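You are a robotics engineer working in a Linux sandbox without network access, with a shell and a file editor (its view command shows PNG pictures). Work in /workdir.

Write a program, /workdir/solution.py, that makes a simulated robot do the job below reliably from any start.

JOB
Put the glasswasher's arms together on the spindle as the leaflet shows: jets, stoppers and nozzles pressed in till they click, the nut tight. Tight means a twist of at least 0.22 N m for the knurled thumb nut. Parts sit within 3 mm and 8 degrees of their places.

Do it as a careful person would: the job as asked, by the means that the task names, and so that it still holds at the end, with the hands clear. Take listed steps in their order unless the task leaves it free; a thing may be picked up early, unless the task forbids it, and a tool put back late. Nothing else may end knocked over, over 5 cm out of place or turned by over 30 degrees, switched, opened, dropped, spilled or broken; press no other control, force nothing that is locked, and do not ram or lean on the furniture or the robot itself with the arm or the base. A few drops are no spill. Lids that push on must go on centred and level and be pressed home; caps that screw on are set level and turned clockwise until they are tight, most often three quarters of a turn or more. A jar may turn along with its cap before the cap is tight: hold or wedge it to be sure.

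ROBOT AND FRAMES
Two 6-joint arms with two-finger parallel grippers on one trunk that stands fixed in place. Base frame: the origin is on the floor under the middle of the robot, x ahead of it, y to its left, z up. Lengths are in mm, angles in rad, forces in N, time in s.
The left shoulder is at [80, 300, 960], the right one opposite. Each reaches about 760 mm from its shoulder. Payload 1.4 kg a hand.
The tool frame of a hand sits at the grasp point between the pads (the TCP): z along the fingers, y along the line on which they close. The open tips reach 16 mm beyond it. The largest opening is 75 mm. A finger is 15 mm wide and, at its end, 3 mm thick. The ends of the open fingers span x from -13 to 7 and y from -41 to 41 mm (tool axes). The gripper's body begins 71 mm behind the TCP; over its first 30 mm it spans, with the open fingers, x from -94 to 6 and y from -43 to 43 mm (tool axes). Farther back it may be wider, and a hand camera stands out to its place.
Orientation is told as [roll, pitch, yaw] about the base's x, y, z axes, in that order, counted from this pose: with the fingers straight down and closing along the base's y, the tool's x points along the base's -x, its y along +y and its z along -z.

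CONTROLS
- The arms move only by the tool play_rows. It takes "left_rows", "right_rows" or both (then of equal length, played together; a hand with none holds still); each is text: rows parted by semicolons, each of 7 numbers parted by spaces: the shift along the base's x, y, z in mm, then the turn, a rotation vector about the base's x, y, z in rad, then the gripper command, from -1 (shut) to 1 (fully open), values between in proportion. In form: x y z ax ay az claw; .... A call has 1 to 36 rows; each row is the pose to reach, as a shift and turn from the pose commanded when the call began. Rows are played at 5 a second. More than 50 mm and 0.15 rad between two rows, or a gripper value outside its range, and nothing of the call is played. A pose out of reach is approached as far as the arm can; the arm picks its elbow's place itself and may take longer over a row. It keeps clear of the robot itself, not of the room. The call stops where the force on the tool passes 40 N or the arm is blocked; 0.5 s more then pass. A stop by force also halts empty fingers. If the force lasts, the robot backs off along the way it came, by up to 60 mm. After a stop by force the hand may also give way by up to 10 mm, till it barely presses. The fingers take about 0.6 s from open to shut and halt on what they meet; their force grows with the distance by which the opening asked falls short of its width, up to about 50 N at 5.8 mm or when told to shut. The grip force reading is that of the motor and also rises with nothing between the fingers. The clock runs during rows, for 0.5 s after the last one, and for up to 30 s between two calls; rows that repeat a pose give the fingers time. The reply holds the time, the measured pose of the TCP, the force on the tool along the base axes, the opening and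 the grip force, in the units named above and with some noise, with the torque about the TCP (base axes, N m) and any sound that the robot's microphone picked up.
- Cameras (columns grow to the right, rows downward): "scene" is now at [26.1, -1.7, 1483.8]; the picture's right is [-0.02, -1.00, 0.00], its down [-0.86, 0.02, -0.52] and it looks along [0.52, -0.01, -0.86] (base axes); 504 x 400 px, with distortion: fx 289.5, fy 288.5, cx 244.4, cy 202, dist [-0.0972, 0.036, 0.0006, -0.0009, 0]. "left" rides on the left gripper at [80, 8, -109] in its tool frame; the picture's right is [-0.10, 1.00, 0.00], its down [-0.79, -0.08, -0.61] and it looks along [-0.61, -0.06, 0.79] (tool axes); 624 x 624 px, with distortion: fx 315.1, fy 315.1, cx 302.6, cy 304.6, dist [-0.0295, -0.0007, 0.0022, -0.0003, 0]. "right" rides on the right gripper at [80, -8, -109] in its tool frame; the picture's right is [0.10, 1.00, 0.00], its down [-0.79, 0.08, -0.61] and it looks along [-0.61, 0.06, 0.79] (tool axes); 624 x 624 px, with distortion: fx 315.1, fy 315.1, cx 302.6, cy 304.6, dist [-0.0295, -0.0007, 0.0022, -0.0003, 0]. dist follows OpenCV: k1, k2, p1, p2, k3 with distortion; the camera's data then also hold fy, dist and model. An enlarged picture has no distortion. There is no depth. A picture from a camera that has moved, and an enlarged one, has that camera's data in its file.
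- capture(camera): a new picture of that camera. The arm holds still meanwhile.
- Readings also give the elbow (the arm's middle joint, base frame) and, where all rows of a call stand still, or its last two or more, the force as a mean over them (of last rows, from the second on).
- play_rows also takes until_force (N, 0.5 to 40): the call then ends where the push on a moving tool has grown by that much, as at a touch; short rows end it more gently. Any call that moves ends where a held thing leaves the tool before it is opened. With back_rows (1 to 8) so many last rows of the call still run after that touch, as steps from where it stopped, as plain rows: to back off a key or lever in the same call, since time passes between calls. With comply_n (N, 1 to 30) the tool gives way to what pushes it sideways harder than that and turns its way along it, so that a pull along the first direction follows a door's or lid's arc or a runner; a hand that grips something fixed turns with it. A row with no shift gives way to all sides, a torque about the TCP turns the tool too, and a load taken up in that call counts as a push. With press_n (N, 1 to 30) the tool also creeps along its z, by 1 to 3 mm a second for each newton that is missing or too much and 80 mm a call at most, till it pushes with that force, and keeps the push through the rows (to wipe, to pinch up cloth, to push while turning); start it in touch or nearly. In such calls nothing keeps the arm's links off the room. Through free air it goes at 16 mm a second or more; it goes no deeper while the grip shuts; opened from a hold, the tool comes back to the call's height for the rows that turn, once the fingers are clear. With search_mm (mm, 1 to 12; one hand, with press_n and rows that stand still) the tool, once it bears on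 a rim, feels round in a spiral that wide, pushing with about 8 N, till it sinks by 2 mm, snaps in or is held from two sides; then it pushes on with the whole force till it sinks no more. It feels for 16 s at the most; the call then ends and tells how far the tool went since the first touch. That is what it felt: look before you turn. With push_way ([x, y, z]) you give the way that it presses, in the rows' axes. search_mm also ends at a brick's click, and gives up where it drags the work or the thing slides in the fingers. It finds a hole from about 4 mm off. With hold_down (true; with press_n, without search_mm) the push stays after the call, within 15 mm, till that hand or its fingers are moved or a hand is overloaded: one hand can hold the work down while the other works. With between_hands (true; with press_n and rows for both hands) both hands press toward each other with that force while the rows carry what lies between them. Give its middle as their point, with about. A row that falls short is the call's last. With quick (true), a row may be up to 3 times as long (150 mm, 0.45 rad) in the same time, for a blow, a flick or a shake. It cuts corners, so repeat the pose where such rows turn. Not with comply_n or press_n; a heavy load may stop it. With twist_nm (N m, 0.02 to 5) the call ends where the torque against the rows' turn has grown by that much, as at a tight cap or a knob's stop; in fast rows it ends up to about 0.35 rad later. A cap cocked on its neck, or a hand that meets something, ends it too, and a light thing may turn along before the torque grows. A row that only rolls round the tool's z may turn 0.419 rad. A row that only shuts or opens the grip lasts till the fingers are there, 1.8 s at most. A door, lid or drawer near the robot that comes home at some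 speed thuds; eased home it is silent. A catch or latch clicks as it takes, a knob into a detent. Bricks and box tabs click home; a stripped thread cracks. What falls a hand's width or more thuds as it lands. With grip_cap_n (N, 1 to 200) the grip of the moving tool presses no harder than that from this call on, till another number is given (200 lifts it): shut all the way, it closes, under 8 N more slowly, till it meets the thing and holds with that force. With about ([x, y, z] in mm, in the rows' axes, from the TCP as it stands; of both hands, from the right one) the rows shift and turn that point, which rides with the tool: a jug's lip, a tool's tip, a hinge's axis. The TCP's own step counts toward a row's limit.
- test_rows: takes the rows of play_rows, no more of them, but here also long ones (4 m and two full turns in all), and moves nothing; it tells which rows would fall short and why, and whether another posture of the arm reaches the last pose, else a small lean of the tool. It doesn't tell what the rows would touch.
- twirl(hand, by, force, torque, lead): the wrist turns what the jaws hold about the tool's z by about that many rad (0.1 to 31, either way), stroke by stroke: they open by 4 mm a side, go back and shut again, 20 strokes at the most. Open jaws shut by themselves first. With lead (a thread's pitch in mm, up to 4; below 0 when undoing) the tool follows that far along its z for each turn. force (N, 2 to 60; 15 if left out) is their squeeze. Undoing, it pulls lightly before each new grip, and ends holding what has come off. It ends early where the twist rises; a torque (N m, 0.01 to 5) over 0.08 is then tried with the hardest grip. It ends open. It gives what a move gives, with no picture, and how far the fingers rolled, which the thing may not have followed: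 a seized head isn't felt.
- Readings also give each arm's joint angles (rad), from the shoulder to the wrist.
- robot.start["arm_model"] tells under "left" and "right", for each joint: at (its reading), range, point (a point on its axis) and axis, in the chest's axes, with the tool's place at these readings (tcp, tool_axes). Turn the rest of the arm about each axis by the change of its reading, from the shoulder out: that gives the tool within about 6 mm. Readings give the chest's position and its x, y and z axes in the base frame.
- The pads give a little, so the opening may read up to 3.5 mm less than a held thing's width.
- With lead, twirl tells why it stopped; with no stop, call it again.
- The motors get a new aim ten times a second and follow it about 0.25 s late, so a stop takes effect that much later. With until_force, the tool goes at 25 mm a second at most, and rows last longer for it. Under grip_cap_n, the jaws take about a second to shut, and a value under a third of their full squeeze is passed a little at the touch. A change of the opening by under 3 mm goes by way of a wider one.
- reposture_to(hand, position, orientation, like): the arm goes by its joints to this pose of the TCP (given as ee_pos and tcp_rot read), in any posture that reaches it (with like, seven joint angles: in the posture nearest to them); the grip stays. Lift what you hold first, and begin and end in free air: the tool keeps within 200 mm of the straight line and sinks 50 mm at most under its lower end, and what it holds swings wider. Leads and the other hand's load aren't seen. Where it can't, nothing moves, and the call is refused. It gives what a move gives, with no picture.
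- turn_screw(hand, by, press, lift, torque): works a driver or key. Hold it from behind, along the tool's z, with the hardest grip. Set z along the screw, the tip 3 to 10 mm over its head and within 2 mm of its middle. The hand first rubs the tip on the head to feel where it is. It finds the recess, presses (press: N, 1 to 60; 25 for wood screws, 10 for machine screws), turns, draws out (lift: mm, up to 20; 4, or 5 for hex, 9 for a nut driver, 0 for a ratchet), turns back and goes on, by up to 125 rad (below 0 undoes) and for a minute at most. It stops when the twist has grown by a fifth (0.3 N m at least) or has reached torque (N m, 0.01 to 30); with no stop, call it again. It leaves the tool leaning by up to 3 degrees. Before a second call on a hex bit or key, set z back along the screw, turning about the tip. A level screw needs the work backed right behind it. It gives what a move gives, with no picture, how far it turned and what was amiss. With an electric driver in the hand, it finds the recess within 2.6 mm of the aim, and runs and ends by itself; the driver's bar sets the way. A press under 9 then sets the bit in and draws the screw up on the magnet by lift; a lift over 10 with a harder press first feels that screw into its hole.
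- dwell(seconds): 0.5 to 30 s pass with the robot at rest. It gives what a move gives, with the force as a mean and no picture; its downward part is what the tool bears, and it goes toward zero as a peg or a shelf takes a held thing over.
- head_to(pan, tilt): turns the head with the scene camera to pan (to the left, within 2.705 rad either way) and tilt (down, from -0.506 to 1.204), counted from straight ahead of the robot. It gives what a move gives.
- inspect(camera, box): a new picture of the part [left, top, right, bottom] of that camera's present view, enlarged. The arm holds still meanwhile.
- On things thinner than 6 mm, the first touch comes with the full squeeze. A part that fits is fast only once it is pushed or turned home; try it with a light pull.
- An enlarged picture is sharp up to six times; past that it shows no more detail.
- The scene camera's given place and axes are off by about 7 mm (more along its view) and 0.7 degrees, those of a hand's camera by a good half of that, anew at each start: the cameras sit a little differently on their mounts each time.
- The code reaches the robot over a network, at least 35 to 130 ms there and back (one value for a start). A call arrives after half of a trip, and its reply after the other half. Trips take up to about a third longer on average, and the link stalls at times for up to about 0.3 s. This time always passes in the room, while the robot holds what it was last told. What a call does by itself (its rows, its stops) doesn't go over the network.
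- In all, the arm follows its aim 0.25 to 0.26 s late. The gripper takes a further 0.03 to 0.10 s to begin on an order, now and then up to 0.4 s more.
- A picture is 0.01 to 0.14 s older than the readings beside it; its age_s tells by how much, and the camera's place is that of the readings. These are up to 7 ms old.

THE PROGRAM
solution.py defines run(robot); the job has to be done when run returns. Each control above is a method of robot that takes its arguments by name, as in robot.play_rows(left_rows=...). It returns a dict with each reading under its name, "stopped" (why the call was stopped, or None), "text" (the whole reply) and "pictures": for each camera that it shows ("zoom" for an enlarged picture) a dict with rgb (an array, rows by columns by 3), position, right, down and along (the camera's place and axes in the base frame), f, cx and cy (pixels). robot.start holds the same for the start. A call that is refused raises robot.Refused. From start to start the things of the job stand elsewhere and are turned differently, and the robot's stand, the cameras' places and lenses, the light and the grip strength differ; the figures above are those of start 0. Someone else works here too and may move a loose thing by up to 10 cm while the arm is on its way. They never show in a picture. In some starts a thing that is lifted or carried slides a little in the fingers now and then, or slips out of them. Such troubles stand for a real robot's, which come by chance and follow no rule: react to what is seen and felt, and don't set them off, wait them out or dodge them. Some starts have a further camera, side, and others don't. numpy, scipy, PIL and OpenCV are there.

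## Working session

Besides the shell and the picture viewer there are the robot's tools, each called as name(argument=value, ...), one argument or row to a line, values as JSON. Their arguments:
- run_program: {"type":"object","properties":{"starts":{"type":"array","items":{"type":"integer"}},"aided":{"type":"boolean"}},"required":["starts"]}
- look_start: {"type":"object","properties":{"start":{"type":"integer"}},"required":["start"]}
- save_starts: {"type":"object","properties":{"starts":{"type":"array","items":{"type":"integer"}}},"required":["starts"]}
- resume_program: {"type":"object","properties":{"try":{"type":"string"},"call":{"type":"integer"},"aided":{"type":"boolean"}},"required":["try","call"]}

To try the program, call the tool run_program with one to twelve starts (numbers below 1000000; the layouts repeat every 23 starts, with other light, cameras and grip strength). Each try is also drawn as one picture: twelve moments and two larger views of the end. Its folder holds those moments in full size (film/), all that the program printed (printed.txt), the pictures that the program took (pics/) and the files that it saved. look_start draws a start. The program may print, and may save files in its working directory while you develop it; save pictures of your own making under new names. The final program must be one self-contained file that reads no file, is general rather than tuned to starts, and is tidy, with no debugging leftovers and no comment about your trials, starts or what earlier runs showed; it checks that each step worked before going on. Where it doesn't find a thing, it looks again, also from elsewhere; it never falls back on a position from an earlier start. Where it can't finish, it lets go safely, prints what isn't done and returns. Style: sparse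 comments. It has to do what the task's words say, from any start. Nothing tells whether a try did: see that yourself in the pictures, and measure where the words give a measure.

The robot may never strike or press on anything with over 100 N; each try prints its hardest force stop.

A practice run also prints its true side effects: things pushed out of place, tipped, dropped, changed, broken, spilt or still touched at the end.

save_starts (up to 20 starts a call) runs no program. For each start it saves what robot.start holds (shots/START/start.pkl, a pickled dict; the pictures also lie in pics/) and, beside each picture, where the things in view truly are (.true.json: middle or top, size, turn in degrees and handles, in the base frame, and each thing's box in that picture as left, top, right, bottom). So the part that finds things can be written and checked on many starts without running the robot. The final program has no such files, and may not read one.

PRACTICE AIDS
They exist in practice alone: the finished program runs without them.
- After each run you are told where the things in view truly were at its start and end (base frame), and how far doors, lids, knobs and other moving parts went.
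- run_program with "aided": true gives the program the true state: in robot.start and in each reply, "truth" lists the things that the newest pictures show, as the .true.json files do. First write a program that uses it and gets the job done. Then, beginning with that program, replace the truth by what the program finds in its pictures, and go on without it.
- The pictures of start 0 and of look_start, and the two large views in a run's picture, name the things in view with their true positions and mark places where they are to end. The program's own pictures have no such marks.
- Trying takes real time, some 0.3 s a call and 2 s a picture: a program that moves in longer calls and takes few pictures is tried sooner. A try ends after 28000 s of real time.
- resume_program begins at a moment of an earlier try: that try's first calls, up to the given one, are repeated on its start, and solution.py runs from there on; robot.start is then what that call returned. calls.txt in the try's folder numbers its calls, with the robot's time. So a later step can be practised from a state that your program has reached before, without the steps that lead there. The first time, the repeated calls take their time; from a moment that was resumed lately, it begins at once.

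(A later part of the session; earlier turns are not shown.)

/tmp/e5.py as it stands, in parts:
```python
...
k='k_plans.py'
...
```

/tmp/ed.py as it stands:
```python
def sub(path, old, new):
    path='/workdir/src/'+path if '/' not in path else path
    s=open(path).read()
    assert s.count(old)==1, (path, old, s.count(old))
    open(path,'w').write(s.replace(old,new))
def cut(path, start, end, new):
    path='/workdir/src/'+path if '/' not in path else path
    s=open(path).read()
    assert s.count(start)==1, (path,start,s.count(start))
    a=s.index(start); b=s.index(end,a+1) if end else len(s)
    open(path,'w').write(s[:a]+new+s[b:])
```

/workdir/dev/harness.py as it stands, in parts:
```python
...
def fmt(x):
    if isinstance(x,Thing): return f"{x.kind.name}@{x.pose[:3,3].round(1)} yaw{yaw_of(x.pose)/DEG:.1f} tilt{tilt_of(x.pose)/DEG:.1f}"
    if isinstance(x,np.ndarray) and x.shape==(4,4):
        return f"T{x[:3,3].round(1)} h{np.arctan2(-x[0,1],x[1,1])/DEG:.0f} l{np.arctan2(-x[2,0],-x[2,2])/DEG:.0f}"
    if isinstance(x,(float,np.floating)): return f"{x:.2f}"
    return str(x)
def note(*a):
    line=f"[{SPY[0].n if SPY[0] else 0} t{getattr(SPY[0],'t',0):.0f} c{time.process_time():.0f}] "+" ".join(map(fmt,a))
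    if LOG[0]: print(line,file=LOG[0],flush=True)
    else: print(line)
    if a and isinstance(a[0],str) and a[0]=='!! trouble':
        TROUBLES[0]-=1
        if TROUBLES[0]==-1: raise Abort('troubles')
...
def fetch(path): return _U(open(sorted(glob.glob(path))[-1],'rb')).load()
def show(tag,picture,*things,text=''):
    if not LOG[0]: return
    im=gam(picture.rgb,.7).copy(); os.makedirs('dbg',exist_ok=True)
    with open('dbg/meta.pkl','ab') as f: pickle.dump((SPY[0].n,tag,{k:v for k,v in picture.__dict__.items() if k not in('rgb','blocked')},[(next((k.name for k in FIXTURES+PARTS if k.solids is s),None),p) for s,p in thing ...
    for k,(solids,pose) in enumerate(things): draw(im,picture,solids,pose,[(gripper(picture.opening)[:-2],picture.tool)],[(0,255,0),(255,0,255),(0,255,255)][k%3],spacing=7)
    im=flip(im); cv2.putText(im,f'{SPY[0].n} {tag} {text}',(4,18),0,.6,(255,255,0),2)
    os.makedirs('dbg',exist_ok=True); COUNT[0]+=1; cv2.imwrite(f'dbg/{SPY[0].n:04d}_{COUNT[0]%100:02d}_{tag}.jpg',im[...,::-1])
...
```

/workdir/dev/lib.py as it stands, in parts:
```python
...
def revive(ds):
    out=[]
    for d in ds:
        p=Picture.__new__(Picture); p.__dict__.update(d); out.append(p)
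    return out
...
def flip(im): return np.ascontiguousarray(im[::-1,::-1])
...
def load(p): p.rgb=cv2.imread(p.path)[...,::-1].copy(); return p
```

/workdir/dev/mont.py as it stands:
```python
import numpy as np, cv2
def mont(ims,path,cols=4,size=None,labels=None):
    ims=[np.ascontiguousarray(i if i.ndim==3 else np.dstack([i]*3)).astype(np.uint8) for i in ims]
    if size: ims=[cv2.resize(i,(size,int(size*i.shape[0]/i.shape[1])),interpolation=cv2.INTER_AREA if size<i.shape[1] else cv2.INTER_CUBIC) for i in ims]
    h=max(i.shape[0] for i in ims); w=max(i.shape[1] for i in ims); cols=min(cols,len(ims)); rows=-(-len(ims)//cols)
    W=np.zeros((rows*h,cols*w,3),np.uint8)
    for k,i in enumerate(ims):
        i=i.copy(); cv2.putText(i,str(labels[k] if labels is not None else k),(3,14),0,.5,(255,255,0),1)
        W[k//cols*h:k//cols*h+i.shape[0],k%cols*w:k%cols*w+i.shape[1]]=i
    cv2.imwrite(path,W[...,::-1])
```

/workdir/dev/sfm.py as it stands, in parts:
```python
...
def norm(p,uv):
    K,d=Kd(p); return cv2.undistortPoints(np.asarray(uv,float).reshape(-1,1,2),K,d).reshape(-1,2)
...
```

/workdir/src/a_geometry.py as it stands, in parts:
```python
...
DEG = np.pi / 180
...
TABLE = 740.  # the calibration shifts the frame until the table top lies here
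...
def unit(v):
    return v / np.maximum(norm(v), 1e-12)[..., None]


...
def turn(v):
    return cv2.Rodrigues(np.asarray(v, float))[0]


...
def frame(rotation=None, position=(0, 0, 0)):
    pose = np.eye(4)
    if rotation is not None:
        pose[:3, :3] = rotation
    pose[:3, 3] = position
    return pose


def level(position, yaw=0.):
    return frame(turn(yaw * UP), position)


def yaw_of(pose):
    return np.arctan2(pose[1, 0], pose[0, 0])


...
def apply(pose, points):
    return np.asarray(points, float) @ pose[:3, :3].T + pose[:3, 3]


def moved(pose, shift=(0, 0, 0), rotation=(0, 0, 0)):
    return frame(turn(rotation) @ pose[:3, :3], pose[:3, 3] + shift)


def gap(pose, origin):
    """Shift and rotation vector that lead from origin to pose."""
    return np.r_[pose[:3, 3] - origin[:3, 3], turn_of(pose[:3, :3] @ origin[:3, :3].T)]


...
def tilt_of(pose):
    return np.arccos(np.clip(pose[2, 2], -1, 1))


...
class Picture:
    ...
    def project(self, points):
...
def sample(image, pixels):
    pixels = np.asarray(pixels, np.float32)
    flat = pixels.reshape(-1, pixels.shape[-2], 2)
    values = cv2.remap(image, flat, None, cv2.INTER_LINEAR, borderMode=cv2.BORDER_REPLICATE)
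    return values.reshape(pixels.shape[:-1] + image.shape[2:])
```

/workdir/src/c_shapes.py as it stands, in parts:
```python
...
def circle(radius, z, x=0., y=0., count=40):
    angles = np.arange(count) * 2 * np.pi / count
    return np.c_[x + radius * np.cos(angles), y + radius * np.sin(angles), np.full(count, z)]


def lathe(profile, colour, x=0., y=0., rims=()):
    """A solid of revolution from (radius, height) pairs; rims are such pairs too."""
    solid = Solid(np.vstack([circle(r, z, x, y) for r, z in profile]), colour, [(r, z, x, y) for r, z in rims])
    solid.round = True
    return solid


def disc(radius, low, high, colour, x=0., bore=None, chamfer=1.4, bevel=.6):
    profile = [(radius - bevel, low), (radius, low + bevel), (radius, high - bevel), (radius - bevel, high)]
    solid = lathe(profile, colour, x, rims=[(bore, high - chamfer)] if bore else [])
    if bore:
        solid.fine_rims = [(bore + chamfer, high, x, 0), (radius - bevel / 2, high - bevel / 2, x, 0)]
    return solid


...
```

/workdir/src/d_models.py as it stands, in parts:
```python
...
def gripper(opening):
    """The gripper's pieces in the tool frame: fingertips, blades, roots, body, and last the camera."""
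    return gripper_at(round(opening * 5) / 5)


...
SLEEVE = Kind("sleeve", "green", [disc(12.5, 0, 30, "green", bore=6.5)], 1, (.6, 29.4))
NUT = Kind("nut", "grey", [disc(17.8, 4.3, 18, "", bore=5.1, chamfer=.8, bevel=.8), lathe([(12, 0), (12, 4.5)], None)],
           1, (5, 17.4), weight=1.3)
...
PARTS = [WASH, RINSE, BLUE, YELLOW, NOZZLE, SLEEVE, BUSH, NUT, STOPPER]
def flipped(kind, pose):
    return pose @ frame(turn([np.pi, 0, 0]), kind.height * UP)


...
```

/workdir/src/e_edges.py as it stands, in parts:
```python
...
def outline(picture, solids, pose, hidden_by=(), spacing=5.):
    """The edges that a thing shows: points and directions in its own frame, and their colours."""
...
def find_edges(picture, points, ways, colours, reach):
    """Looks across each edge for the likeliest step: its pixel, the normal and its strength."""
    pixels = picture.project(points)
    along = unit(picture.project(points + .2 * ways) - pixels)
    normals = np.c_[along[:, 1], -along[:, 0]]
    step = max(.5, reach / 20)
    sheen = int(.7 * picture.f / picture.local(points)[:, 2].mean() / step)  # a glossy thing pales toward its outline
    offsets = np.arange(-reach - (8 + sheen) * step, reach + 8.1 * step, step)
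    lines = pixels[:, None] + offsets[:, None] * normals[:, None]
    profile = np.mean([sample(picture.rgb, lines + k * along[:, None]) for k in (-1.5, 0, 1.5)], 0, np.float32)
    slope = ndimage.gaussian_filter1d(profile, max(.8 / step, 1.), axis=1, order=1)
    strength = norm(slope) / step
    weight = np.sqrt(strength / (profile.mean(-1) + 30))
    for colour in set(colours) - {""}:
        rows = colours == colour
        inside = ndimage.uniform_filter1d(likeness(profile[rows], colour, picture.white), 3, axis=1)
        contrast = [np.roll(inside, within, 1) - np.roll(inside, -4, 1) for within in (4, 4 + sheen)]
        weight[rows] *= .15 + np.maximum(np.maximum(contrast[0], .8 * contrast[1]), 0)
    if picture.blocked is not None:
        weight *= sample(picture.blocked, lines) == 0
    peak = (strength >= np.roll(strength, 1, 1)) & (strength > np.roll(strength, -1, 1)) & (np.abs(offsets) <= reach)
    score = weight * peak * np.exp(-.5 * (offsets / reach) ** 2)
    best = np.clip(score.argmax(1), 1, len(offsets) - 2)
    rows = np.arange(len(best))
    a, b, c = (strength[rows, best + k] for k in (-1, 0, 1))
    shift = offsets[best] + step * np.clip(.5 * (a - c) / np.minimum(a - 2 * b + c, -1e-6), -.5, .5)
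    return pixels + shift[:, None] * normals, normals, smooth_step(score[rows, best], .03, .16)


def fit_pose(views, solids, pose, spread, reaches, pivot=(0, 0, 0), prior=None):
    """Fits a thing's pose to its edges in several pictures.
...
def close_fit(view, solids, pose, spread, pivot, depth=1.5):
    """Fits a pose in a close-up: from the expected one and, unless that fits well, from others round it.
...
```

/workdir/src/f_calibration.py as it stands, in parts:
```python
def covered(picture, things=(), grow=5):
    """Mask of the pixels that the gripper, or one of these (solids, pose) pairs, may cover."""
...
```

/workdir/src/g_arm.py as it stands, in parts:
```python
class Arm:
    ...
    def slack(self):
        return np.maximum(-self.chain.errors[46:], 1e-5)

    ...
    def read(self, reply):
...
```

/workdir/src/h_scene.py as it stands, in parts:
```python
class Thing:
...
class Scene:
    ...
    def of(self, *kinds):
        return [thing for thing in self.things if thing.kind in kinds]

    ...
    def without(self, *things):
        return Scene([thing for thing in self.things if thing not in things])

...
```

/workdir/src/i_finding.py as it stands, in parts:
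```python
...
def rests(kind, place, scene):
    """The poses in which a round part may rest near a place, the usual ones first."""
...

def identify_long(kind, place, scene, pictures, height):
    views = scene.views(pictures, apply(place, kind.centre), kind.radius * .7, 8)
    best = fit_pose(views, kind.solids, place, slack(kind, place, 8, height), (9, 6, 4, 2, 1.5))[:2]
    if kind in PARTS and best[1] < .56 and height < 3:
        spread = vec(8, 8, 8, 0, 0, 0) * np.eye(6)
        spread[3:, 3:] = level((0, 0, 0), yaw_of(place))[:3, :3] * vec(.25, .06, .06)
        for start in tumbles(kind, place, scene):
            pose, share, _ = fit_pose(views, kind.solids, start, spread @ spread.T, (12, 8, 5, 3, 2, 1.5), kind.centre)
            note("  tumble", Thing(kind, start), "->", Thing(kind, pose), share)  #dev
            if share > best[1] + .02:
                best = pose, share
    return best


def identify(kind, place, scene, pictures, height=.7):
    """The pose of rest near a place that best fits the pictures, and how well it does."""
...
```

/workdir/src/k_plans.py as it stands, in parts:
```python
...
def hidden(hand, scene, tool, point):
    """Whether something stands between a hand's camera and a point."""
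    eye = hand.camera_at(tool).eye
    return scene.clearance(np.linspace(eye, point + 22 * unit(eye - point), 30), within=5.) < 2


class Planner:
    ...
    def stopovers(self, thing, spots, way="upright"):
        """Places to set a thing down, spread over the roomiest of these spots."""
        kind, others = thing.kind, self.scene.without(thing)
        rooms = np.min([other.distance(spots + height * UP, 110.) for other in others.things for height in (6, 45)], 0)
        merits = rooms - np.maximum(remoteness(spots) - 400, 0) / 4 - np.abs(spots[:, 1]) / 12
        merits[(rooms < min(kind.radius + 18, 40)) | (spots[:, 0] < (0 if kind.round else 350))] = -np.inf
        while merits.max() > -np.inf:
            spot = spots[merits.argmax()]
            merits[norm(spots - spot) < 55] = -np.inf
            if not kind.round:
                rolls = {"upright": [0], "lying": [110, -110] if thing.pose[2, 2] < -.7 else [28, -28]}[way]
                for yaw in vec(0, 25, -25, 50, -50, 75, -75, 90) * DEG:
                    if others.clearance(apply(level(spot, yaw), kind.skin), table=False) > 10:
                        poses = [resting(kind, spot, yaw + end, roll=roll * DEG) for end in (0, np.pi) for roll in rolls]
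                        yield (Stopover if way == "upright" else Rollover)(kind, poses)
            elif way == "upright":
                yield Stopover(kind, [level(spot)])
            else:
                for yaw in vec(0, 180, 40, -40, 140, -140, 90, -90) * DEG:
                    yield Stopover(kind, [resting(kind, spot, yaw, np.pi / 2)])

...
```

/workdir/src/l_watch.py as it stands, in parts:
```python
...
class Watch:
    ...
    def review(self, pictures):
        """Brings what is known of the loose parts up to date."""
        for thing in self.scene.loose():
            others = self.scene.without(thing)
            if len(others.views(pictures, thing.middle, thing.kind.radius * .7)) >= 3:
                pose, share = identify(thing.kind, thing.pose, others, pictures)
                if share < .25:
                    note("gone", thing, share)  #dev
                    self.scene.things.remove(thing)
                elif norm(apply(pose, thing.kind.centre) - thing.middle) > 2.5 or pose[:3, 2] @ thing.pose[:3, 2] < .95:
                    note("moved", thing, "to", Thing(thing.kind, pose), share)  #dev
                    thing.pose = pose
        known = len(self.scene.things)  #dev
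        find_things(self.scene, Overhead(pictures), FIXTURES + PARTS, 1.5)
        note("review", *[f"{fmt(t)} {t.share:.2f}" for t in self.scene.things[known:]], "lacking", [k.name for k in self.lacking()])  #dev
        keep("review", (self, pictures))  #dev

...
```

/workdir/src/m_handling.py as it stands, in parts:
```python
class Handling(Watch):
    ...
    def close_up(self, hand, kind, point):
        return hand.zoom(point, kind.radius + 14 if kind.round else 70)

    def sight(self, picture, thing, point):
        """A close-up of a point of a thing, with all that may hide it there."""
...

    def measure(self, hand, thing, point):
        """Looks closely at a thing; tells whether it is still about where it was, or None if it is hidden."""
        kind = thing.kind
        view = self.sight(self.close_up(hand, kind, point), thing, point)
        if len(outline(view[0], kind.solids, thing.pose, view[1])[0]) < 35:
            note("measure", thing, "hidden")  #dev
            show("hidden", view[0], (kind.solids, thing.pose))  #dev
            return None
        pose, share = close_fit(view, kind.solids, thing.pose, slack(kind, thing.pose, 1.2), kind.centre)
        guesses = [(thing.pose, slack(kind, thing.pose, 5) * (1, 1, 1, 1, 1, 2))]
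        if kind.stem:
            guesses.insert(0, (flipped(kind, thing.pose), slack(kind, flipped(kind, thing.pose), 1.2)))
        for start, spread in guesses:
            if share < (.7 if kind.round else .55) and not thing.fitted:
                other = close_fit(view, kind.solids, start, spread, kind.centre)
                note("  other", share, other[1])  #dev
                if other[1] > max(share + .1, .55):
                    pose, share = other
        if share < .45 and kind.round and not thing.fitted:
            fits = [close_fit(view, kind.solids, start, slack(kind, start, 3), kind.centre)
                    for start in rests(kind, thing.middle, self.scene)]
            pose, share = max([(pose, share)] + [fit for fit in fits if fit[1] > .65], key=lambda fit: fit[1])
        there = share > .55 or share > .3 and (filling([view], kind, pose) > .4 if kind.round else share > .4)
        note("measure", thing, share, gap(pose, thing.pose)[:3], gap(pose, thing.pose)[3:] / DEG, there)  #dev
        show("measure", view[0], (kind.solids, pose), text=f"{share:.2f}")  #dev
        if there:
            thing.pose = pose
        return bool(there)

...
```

```bash
cd /workdir && cat dev/ed.py && grep -ah "closed.*width 35.6" runs/04[03]_start*/log.txt | awk '{print $6}' | sort -n | tr '\n' ' '; cat > dev/jpgs.py <<'E'
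def stored(run,tags=('measure',),kinds=None):
    """(call, tag, picture, [(kind name, pose)]) with the overlay painted out, loaded lazily."""
    f=open(run+'/dbg/meta.pkl','rb'); k=0
    while True:
        try: n,tag,d,th=pickle.load(f)
        except EOFError: return
        k+=1
        if tag in tags and (kinds is None or th[0][0] in kinds):
            p=revive([d])[0]; p.path=f'{run}/dbg/{n:04d}_{k%100:02d}_{tag}.jpg'
            if os.path.exists(p.path): yield n,tag,p,th
def clean(p):
    im=cv2.imread(p.path)[...,::-1].astype(np.float32)
    g=im[...,1]-(im[...,0]+im[...,2])/2; g-=cv2.medianBlur((g+128).clip(0,255).astype(np.uint8),11)-128.
    m=cv2.dilate((g>22).astype(np.uint8),np.ones((2,2),np.uint8)); m[:26,:260]=0
    im=cv2.inpaint(im.astype(np.uint8),m,2,cv2.INPAINT_NS)
    p.rgb=flip((255*(im/255.)**(1/.7)).round().astype(np.uint8)); return p
def job_at(run,n):
    return fetch([s for s in sorted(glob.glob(run+'/keep/*_step.pkl')) if int(os.path.basename(s)[:4])<n][-1])
KINDS={k.name:k for k in PARTS}
E
python3 - <<'E'
exec(open('/workdir/dev/ed.py').read())
sub('src/d_models.py','lathe([(12, 0), (12, 4.5)], None)]','disc(12, 0, 5, "steel")]')
sub('src/e_edges.py','set(colours) - {""}','set(colours) - {"", "steel"}')
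E
cat > dev/t_nut.py <<'E'
exec(open('/workdir/dev/lib.py').read()); exec(open('/workdir/dev/jpgs.py').read())
for run in sys.argv[1:]:
    out=[]
    for n,tag,p,th in stored('runs/'+run,('measure',),('nut',)):
        pose=th[0][1]
        if pose[2,3]>800 and n%4: continue
        if n>700 and run.endswith('51'): break
        clean(p); p.blocked=covered(p,[],int(p.f/220)); view=(p,[(gripper(p.opening)[:-2],p.tool)])
        a=close_fit(view,NUT.solids,pose,slack(NUT,pose,1.2),NUT.centre)
        f=flipped(NUT,pose); b=close_fit(view,NUT.solids,f,slack(NUT,f,3),NUT.centre)
        out.append(f"{n}(t{tilt_of(pose)/DEG:.0f}{'s' if pose[2,3]>800 else ''}) {a[1]:.2f}/{b[1]:.2f}")
    print(run,' '.join(out),flush=True)
E
time python3 dev/t_nut.py 043_start51 043_start43 043_start44 043_start45 043_start46 043_start47 043_start48 043_start50 043_start57 043_start63 043_start95 043_start101
```

```text
def sub(path, old, new):
    path='/workdir/src/'+path if '/' not in path else path
    s=open(path).read()
    assert s.count(old)==1, (path, old, s.count(old))
    open(path,'w').write(s.replace(old,new))
def cut(path, start, end, new):
    path='/workdir/src/'+path if '/' not in path else path
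    s=open(path).read()
    assert s.count(start)==1, (path,start,s.count(start))
    a=s.index(start); b=s.index(end,a+1) if end else len(s)
    open(path,'w').write(s[:a]+new+s[b:])
49.10 49.80 50.10 50.80 50.90 51.00 51.20 51.20 51.50 52.50 52.60 53.00 53.30 53.40 53.80 53.90 54.10 56.70 56.80 56.90 57.00 57.10 57.20 58.50 58.60 58.90 59.10 59.70 043_start51 513(t95) 0.69/0.47 518(t96) 0.61/0.52 523(t100) 0.66/0.48 528(t91) 0.74/0.58 530(t87) 0.75/0.58 536(t84) 0.69/0.57 549(t180) 0.53/0.63 552(t180) 0.51/0.58 554(t180) 0.48/0.59 560(t180) 0.60/0.59 571(t90) 0.64/0.68 577(t90) 0.70/0.77 579(t89) 0.70/0.75 584(t90) 0.78/0.69 595(t0) 0.69/0.61 601(t0) 0.76/0.66 604(t0) 0.78/0.68 608(t1) 0.72/0.62
043_start43 486(t0) 0.84/0.70 490(t1) 0.87/0.76
043_start44 419(t0) 0.82/0.77 452(t1s) 0.85/0.70 464(t1s) 0.84/0.78 476(t1s) 0.86/0.70 488(t1s) 0.84/0.77 500(t1s) 0.85/0.69 524(t1s) 0.83/0.63 560(t1s) 0.83/0.62
043_start45 534(t0) 0.81/0.75 538(t1) 0.84/0.78 564(t1s) 0.83/0.54 576(t1s) 0.85/0.78 588(t1s) 0.77/0.73 612(t1s) 0.84/0.64 624(t1s) 0.76/0.71 636(t1s) 0.84/0.60 676(t1s) 0.77/0.64
043_start46 385(t0) 0.81/0.77 389(t1) 0.81/0.71 420(t1s) 0.84/0.76 432(t1s) 0.81/0.69
043_start47 520(t0) 0.81/0.77 526(t1) 0.84/0.65 556(t1s) 0.84/0.72 568(t1s) 0.84/0.63 580(t1s) 0.82/0.60 592(t1s) 0.85/0.74 604(t1s) 0.83/0.66 620(t1s) 0.84/0.63 664(t1s) 0.82/0.66
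043_start48 548(t0) 0.82/0.72 552(t1) 0.84/0.61 572(t1s) 0.85/0.69 584(t1s) 0.84/0.69 596(t1s) 0.84/0.72 608(t1s) 0.84/0.67 620(t1s) 0.84/0.72 632(t1s) 0.83/0.71
043_start50 448(t0) 0.85/0.74 452(t1) 0.86/0.60 472(t1s) 0.85/0.56 488(t1s) 0.87/0.58 504(t1s) 0.87/0.63 576(t1s) 0.86/0.62
043_start57 443(t0) 0.85/0.63 448(t1) 0.86/0.79 468(t1s) 0.85/0.64 476(t1s) 0.85/0.78 496(t1s) 0.86/0.68 508(t1s) 0.85/0.69 520(t1s) 0.85/0.69 532(t1s) 0.85/0.63 544(t1s) 0.85/0.73 556(t1s) 0.84/0.64
043_start63 637(t0) 0.83/0.73 641(t1) 0.88/0.62 708(t1s) 0.85/0.75 720(t1s) 0.84/0.68 732(t1s) 0.84/0.69 744(t1s) 0.84/0.68 760(t1s) 0.83/0.74 796(t1s) 0.84/0.67
043_start95 507(t1) 0.83/0.66 510(t1) 0.85/0.66 514(t1) 0.84/0.75 756(t1s) 0.78/0.70 800(t1s) 0.76/0.69
043_start101 641(t0) 0.80/0.71 644(t0) 0.81/0.72 648(t1) 0.85/0.71
real	0m45.740s
user	0m45.215s
sys	0m1.680s
```

```bash
cd /workdir && cp old/src_043/d_models.py old/src_043/e_edges.py src/ && cat > dev/t_nut.py <<'E'
exec(open('/workdir/dev/lib.py').read()); exec(open('/workdir/dev/jpgs.py').read())
def stat(picture,pose):
    facing = unit(picture.eye - apply(pose, NUT.centre)) @ pose[:3, 2]
    spokes = np.stack([circle(radius, 18 if facing > 0 else 4.3) for radius in np.arange(9, 14.6, .5)], 1)
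    shade = np.log(sample(picture.rgb, picture.project(apply(pose, spokes))).mean(-1) + 20)
    return facing,np.median(np.abs(np.diff(shade)).max(1))
A=[]
for run in sorted(glob.glob('runs/04[03]_start*')):
    out=[]
    for n,tag,p,th in stored(run,('measure','hold'),('nut',)):
        pose=th[0][1]
        if n>800 and run.endswith('51'): break
        f,s=stat(clean(p),pose)
        if run.endswith('51'): out.append(f"{n}({f:.2f}) {s:.3f}")
        else: A.append((s,f,run[5:],n,tag))
    if out: print(run,' '.join(out),flush=True)
A.sort(); print(len(A),np.percentile([a[0] for a in A],[50,90,99])*100,min(a[1] for a in A)); print([(round(a[0],3),round(a[1],2),*a[2:]) for a in A[-8:]])
E
time python3 dev/t_nut.py
```

```text
runs/043_start51 513(-0.39) 0.049 518(-0.58) 0.025 523(-0.61) 0.038 528(-0.78) 0.078 530(-0.77) 0.067 536(-0.85) 0.058 539(-0.83) 0.119 541(-0.37) 0.054 543(-0.34) 0.140 549(-0.98) 0.019 552(-1.00) 0.017 554(-1.00) 0.017 560(-1.00) 0.016 563(-1.00) 0.020 565(-1.00) 0.018 571(-0.95) 0.025 577(0.95) 0.424 579(0.96) 0.423 584(1.00) 0.704 587(1.00) 0.582 589(0.99) 0.406 595(1.00) 0.377 601(0.82) 0.319 604(0.79) 0.345 608(0.70) 0.450 611(0.71) 0.485 613(0.72) 0.414 616(0.71) 0.499 629(0.83) 0.422 639(0.81) 0.504 659(0.82) 0.524 679(0.81) 0.506 699(0.81) 0.499 719(0.82) 0.498 739(0.82) 0.514 759(0.81) 0.515 779(0.82) 0.519 799(0.81) 0.515
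575 [1.18 1.42 2.08] 0.14451852651110017
[(np.float64(0.02), np.float64(0.64), '043_start45', 534, 'measure'), (np.float64(0.021), np.float64(0.17), '043_start95', 565, 'hold'), (np.float64(0.021), np.float64(0.18), '043_start95', 546, 'hold'), (np.float64(0.022), np.float64(0.15), '040_start15', 124, 'measure'), (np.float64(0.022), np.float64(0.14), '040_start15', 127, 'hold'), (np.float64(0.023), np.float64(0.17), '043_start95', 570, 'hold'), (np.float64(0.025), np.float64(0.49), '043_start45', 538, 'measure'), (np.float64(0.03), np.float64(0.15), '040_start15', 129, 'hold')]
real	0m24.148s
user	0m22.473s
sys	0m1.816s
```

```bash
cd /workdir && python3 - <<'E'
exec(open('/workdir/dev/ed.py').read())
sub('i_finding.py','''def identify_long(''','''def face_checked(picture, pose):
    """The nut's pose, turned over if need be: one face is plain, the other bears the collar."""
    ray = unit(apply(pose, NUT.centre) - picture.eye)
    facing, body = ray @ pose[:3, 2], NUT.solids[0]
    face = (body.low if facing > 0 else body.high)[2]
    spokes = apply(pose, np.stack([circle(radius, face) for radius in np.arange(9, 15, .5)], 1))
    steps = np.abs(np.diff(np.log(sample(picture.rgb, picture.project(spokes)).mean(-1) + 20)))
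    if abs(facing) < .3 or (np.median(steps.max(1)) > .18) == (facing > 0):
        return pose
    over = pose @ frame(turn([np.pi, 0, 0]), 2 * body.centre)
    note("  nut is the other way up")  #dev
    return moved(over, ray * (apply(pose, NUT.centre) - apply(over, NUT.centre))[2] / min(ray[2], -.3))


def identify_long(''')
sub('i_finding.py','''            if share > best[1] + .02:
                best = pose, share''','''            if pose[2, 3] < TABLE + 4 and tilt_of(pose) < 20 * DEG:
                start = level(np.r_[pose[:2, 3], TABLE], yaw_of(pose))
                pose, share, _ = fit_pose(views, kind.solids, start, slack(kind, start, 8, height), (4, 2, 1.5))
            share -= .2 * norm(gap(pose, start)[3:])
            if share > best[1] + .02:
                best = pose, share''')
cut('l_watch.py','''            others = self.scene.without(thing)
            if len(others.views''','''        known = len''','''            kind, others = thing.kind, self.scene.without(thing)
            views = others.views(pictures, thing.middle, kind.radius * .7)
            if sum(norm(picture.eye - thing.middle) < 480 for picture, _ in views) < 3:
                continue
            unmoved = fit_pose(views, kind.solids, thing.pose, slack(kind, thing.pose, 1.5), (2.5, 1.5), kind.centre)[1]
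            pose, share = identify(kind, thing.pose, others, pictures)
            if share < .25 and unmoved < .4:
                note("gone", thing, share)  #dev
                self.scene.things.remove(thing)
            elif share > unmoved + .15:
                note("moved", thing, "to", Thing(thing.kind, pose), unmoved, share)  #dev
                thing.pose = pose
''')
cut('m_handling.py','''    def measure(self, hand, thing, point):''','''        there = share''','''    def reconsider(self, view, thing, pose, share):
        """The best fit of a loose thing in a close-up: this one, or else one farther off or another way up."""
        kind = thing.kind
        guesses = [(thing.pose, slack(kind, thing.pose, 5) * (1, 1, 1, 1, 1, 2))]
        if kind.stem:
            guesses.insert(0, (flipped(kind, thing.pose), slack(kind, flipped(kind, thing.pose), 1.2)))
        for start, spread in guesses:
            if share < (.7 if kind.round else .55):
                other = close_fit(view, kind.solids, start, spread, kind.centre)
                note("  other", share, other[1])  #dev
                if other[1] > max(share + .1, .55):
                    pose, share = other
        if kind.round and share < (.45 if thing.upright else .7):
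            for start in rests(kind, apply(pose, kind.centre) if share > .45 else thing.middle, self.scene):
                other = close_fit(view, kind.solids, start, slack(kind, start, 3), kind.centre)
                if other[1] > max(share + .08 * (start[2, 2] < .7), .65):
                    note("  rest", share, other[1], Thing(kind, other[0]))  #dev
                    pose, share = other
        return face_checked(view[0], pose) if kind is NUT and share > .55 else pose, share

    def measure(self, hand, thing, point):
        """Looks closely at a thing; tells whether it is still about where it was, or None if it is hidden."""
        kind = thing.kind
        view = self.sight(self.close_up(hand, kind, point), thing, point)
        shown = len(outline(view[0], kind.solids, thing.pose, view[1])[0])
        if shown < 35:
            note("measure", thing, "hidden")  #dev
            show("hidden", view[0], (kind.solids, thing.pose))  #dev
            return None
        pose, share = close_fit(view, kind.solids, thing.pose, slack(kind, thing.pose, 1.2), kind.centre)
        if shown > 80 and not thing.fitted:
            pose, share = self.reconsider(view, thing, pose, share)
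''')
sub('m_handling.py','''gap(pose, thing.pose)[3:] / DEG, there)  #dev''','''gap(pose, thing.pose)[3:] / DEG, there, shown)  #dev''')
E
cat > dev/t_meas.py <<'E'
exec(open('/workdir/dev/lib.py').read()); exec(open('/workdir/dev/jpgs.py').read())
import collections
run='runs/'+sys.argv[1]; calls=set(map(int,sys.argv[2:]))
for n,tag,p,th in stored(run):
    if n not in calls: continue
    job=job_at(run,n); kind=KINDS[th[0][0]]; pose=th[0][1]
    thing=min(job.scene.of(kind),key=lambda t:norm(t.middle-pose[:3,3])); thing.pose=pose
    if n in(311,329): thing.pose=moved(pose,(0,-6,0))
    job.close_up=lambda *a:clean(p); print(n,end=' '); job.measure(job.active,thing,thing.middle); print('   =>',fmt(thing))
E
python3 dev/t_meas.py 043_start51 513 518 523 528 536 549 560 571 577 584 595 601 604 608 | grep -v "other 0" | cut -c1-170;  python3 dev/t_meas.py 043_start47 307 311 329 350 | cut -c1-170
```

```text
513 [0 t0 c1]   nut is the other way up
[0 t0 c1] measure nut@[ 642.8 -321.7  757.5] yaw-76.8 tilt95.2 0.82 [-11.    19.15  -1.74] [   3.96  -17.52 -178.78] True 161
   => nut@[ 631.8 -302.5  755.7] yaw-77.6 tilt84.1
518 [0 t0 c1]   nut is the other way up
[0 t0 c1] measure nut@[ 638.4 -323.9  757.5] yaw-119.2 tilt95.6 0.72 [ 5.79 21.5  -1.75] [  9.37  15.67 178.98] True 172
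   => nut@[ 644.2 -302.4  755.7] yaw-122.5 tilt84.4
523 [0 t0 c2]   nut is the other way up
[0 t0 c2] measure nut@[ 630.9 -317.4  757. ] yaw-159.8 tilt100.0 0.75 [17.59 11.84 -2.96] [ 30.31  11.96 175.2 ] True 181
   => nut@[ 648.5 -305.5  754. ] yaw-157.3 tilt79.3
528 [0 t0 c2]   nut is the other way up
[0 t0 c2] measure nut@[ 628.8 -319.5  753.6] yaw157.7 tilt91.4 0.81 [18.62 11.57 -0.22] [  7.45  -2.57 179.44] True 230
   => nut@[ 647.4 -307.9  753.4] yaw163.8 tilt88.2
536 [0 t0 c2]   nut is the other way up
[0 t0 c2] measure nut@[ 629.7 -318.5  752.4] yaw51.4 tilt84.2 0.70 [19.88 12.19  2.01] [-13.83 -15.74 178.19] True 228
   => nut@[ 649.6 -306.3  754.4] yaw46.4 tilt97.0
549 [0 t0 c2]   nut is the other way up
[0 t0 c2] measure nut@[298.7 -11.7 758.4] yaw0.0 tilt180.0 0.70 [  0.08  -1.24 -17.56] [180.   -0.   -0.1] True 168
   => nut@[298.8 -12.9 740.8] yaw-0.0 tilt0.1
560 [0 t0 c3]   nut is the other way up
[0 t0 c3] measure nut@[300.7 -13.1 759.5] yaw-0.0 tilt180.0 0.81 [ -0.47  -0.11 -17.95] [-180.      0.      0.06] True 222
   => nut@[300.2 -13.2 741.5] yaw-0.0 tilt0.0
571 [0 t0 c3]   nut is the other way up
[0 t0 c3] measure nut@[311.3 -12.9 757.6] yaw148.7 tilt89.6 0.77 [ 0.43 22.43  0.11] [  -2.81    1.97 -179.82] True 233
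   => nut@[311.7   9.5 757.8] yaw142.9 tilt90.8
577 [0 t0 c4]   nut is the other way up
[0 t0 c4] measure nut@[314.5 -13.1 757.2] yaw164.0 tilt89.8 0.70 [-1.01 22.13 -0.07] [  -1.49    0.6  -179.61] True 581
   => nut@[313.4   9.  757.2] yaw151.7 tilt90.3
584 [0 t0 c4]   nut is the other way up
[0 t0 c4] measure nut@[314.8 -13.8 757. ] yaw-121.9 tilt90.3 0.78 [-1.31 22.12 -0.13] [  -0.23   -0.61 -178.96] True 578
   => nut@[313.5   8.3 756.9] yaw-84.3 tilt89.9
[0 t0 c6]   nut is the other way up
[0 t0 c6] measure nut@[300.9  59.  739.2] yaw-0.0 tilt0.0 0.69 [-0.07  0.34 17.34] [179.97  -0.    -0.05] True 566
   => nut@[300.8  59.3 756.5] yaw-0.0 tilt180.0
601 [0 t0 c6]   nut is the other way up
[0 t0 c6] measure nut@[299.2  58.4 738.5] yaw-0.0 tilt0.2 0.76 [ 1.36  2.58 17.94] [-179.93    0.     -0.27] True 547
   => nut@[300.6  61.  756.5] yaw-0.0 tilt179.7
604 [0 t0 c7]   nut is the other way up
[0 t0 c7] measure nut@[299.8  59.  738.7] yaw-0.0 tilt0.4 0.78 [ 1.51  2.83 17.93] [-179.95    0.     -0.66] True 536
   => nut@[301.3  61.9 756.7] yaw-0.0 tilt179.5
608 [0 t0 c8]   nut is the other way up
[0 t0 c8] measure nut@[299.4  58.2 738. ] yaw-0.0 tilt0.7 0.72 [ 1.95  3.74 17.89] [-179.84    0.01   -1.01] True 509
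   => nut@[301.4  61.9 755.8] yaw-0.0 tilt179.1
307 [0 t0 c1] measure blue jet@[ 472.5 -386.1  740. ] yaw-0.0 tilt0.1 1.00 [-0.03 -0.11 -0.1 ] [-0.01 -0.   -0.  ] True 75
   => blue jet@[ 472.5 -386.2  739.9] yaw-0.0 tilt0.1
311 [0 t0 c1] measure blue jet@[ 472.2 -385.7  740. ] yaw-0.0 tilt0.2 0.72 [ 0.12  0.64 -0.77] [ 0.1   0.01 -0.  ] True 52
   => blue jet@[ 472.3 -385.1  739.3] yaw-0.0 tilt0.3
329 [0 t0 c1] measure blue jet@[ 472.1 -386.2  740.5] yaw-0.0 tilt0.3 0.70 [ 0.07  0.64 -0.86] [ 0.1   0.01 -0.  ] True 55
   => blue jet@[ 472.2 -385.5  739.6] yaw-0.0 tilt0.4
350 [0 t0 c1] measure blue jet@[ 471.8 -386.9  739.7] yaw-0.0 tilt0.5 0.75 [ 0.04  0.18 -0.07] [ 0.03  0.13 -0.  ] True 172
   => blue jet@[ 471.8 -386.7  739.7] yaw-0.0 tilt0.6
```

```bash
cd /workdir && python3 - <<'E'
exec(open('/workdir/dev/lib.py').read()); exec(open('/workdir/dev/jpgs.py').read())
run='runs/043_start51'
for n,tag,p,th in stored(run):
    if n not in (513,518,523,528,530,536,571,577): continue
    job=job_at(run,n); pose=th[0][1]; thing=job.scene.of(NUT)[0]; thing.pose=pose
    view=job.sight(clean(p),thing,thing.middle); t=time.time()
    print(n,thing.middle,[round(close_fit(view,NUT.solids,s,slack(NUT,s,3),NUT.centre)[1],2).item() for s in rests(NUT,thing.middle,job.scene)],round(time.time()-t,1))
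E
```

```text
513 [ 638.7  -313.71  756.64] [0.83, 0.74, 0.56, 0.62, 0.61, 0.75, 0.48, 0.5, 0.52, 0.55, 0.54, 0.54] 4.2
518 [ 640.84 -315.32  756.6 ] [0.8, 0.8, 0.72, 0.71, 0.75, 0.76, 0.5, 0.56, 0.56, 0.49, 0.47, 0.64] 4.3
523 [ 638.35 -312.49  755.39] [0.81, 0.84, 0.72, 0.69, 0.63, 0.49, 0.58, 0.58, 0.5, 0.5, 0.7, 0.72] 6.8
528 [ 636.46 -314.71  753.42] [0.81, 0.76, 0.7, 0.79, 0.63, 0.64, 0.44, 0.54, 0.55, 0.62, 0.48, 0.49] 7.2
530 [ 636.64 -314.64  753.26] [0.83, 0.68, 0.63, 0.71, 0.69, 0.61, 0.49, 0.52, 0.54, 0.51, 0.48, 0.56] 6.5
536 [ 637.37 -313.9   753.28] [0.87, 0.9, 0.64, 0.57, 0.66, 0.61, 0.47, 0.58, 0.51, 0.52, 0.5, 0.63] 6.2
571 [311.47  -3.9  757.71] [0.42, 0.54, 0.54, 0.58, 0.77, 0.77, 0.61, 0.6, 0.67, 0.68, 0.68, 0.69] 6.0
577 [314.08  -4.12 757.25] [0.55, 0.64, 0.67, 0.55, 0.71, 0.71, 0.7, 0.66, 0.62, 0.67, 0.81, 0.71] 4.0
```

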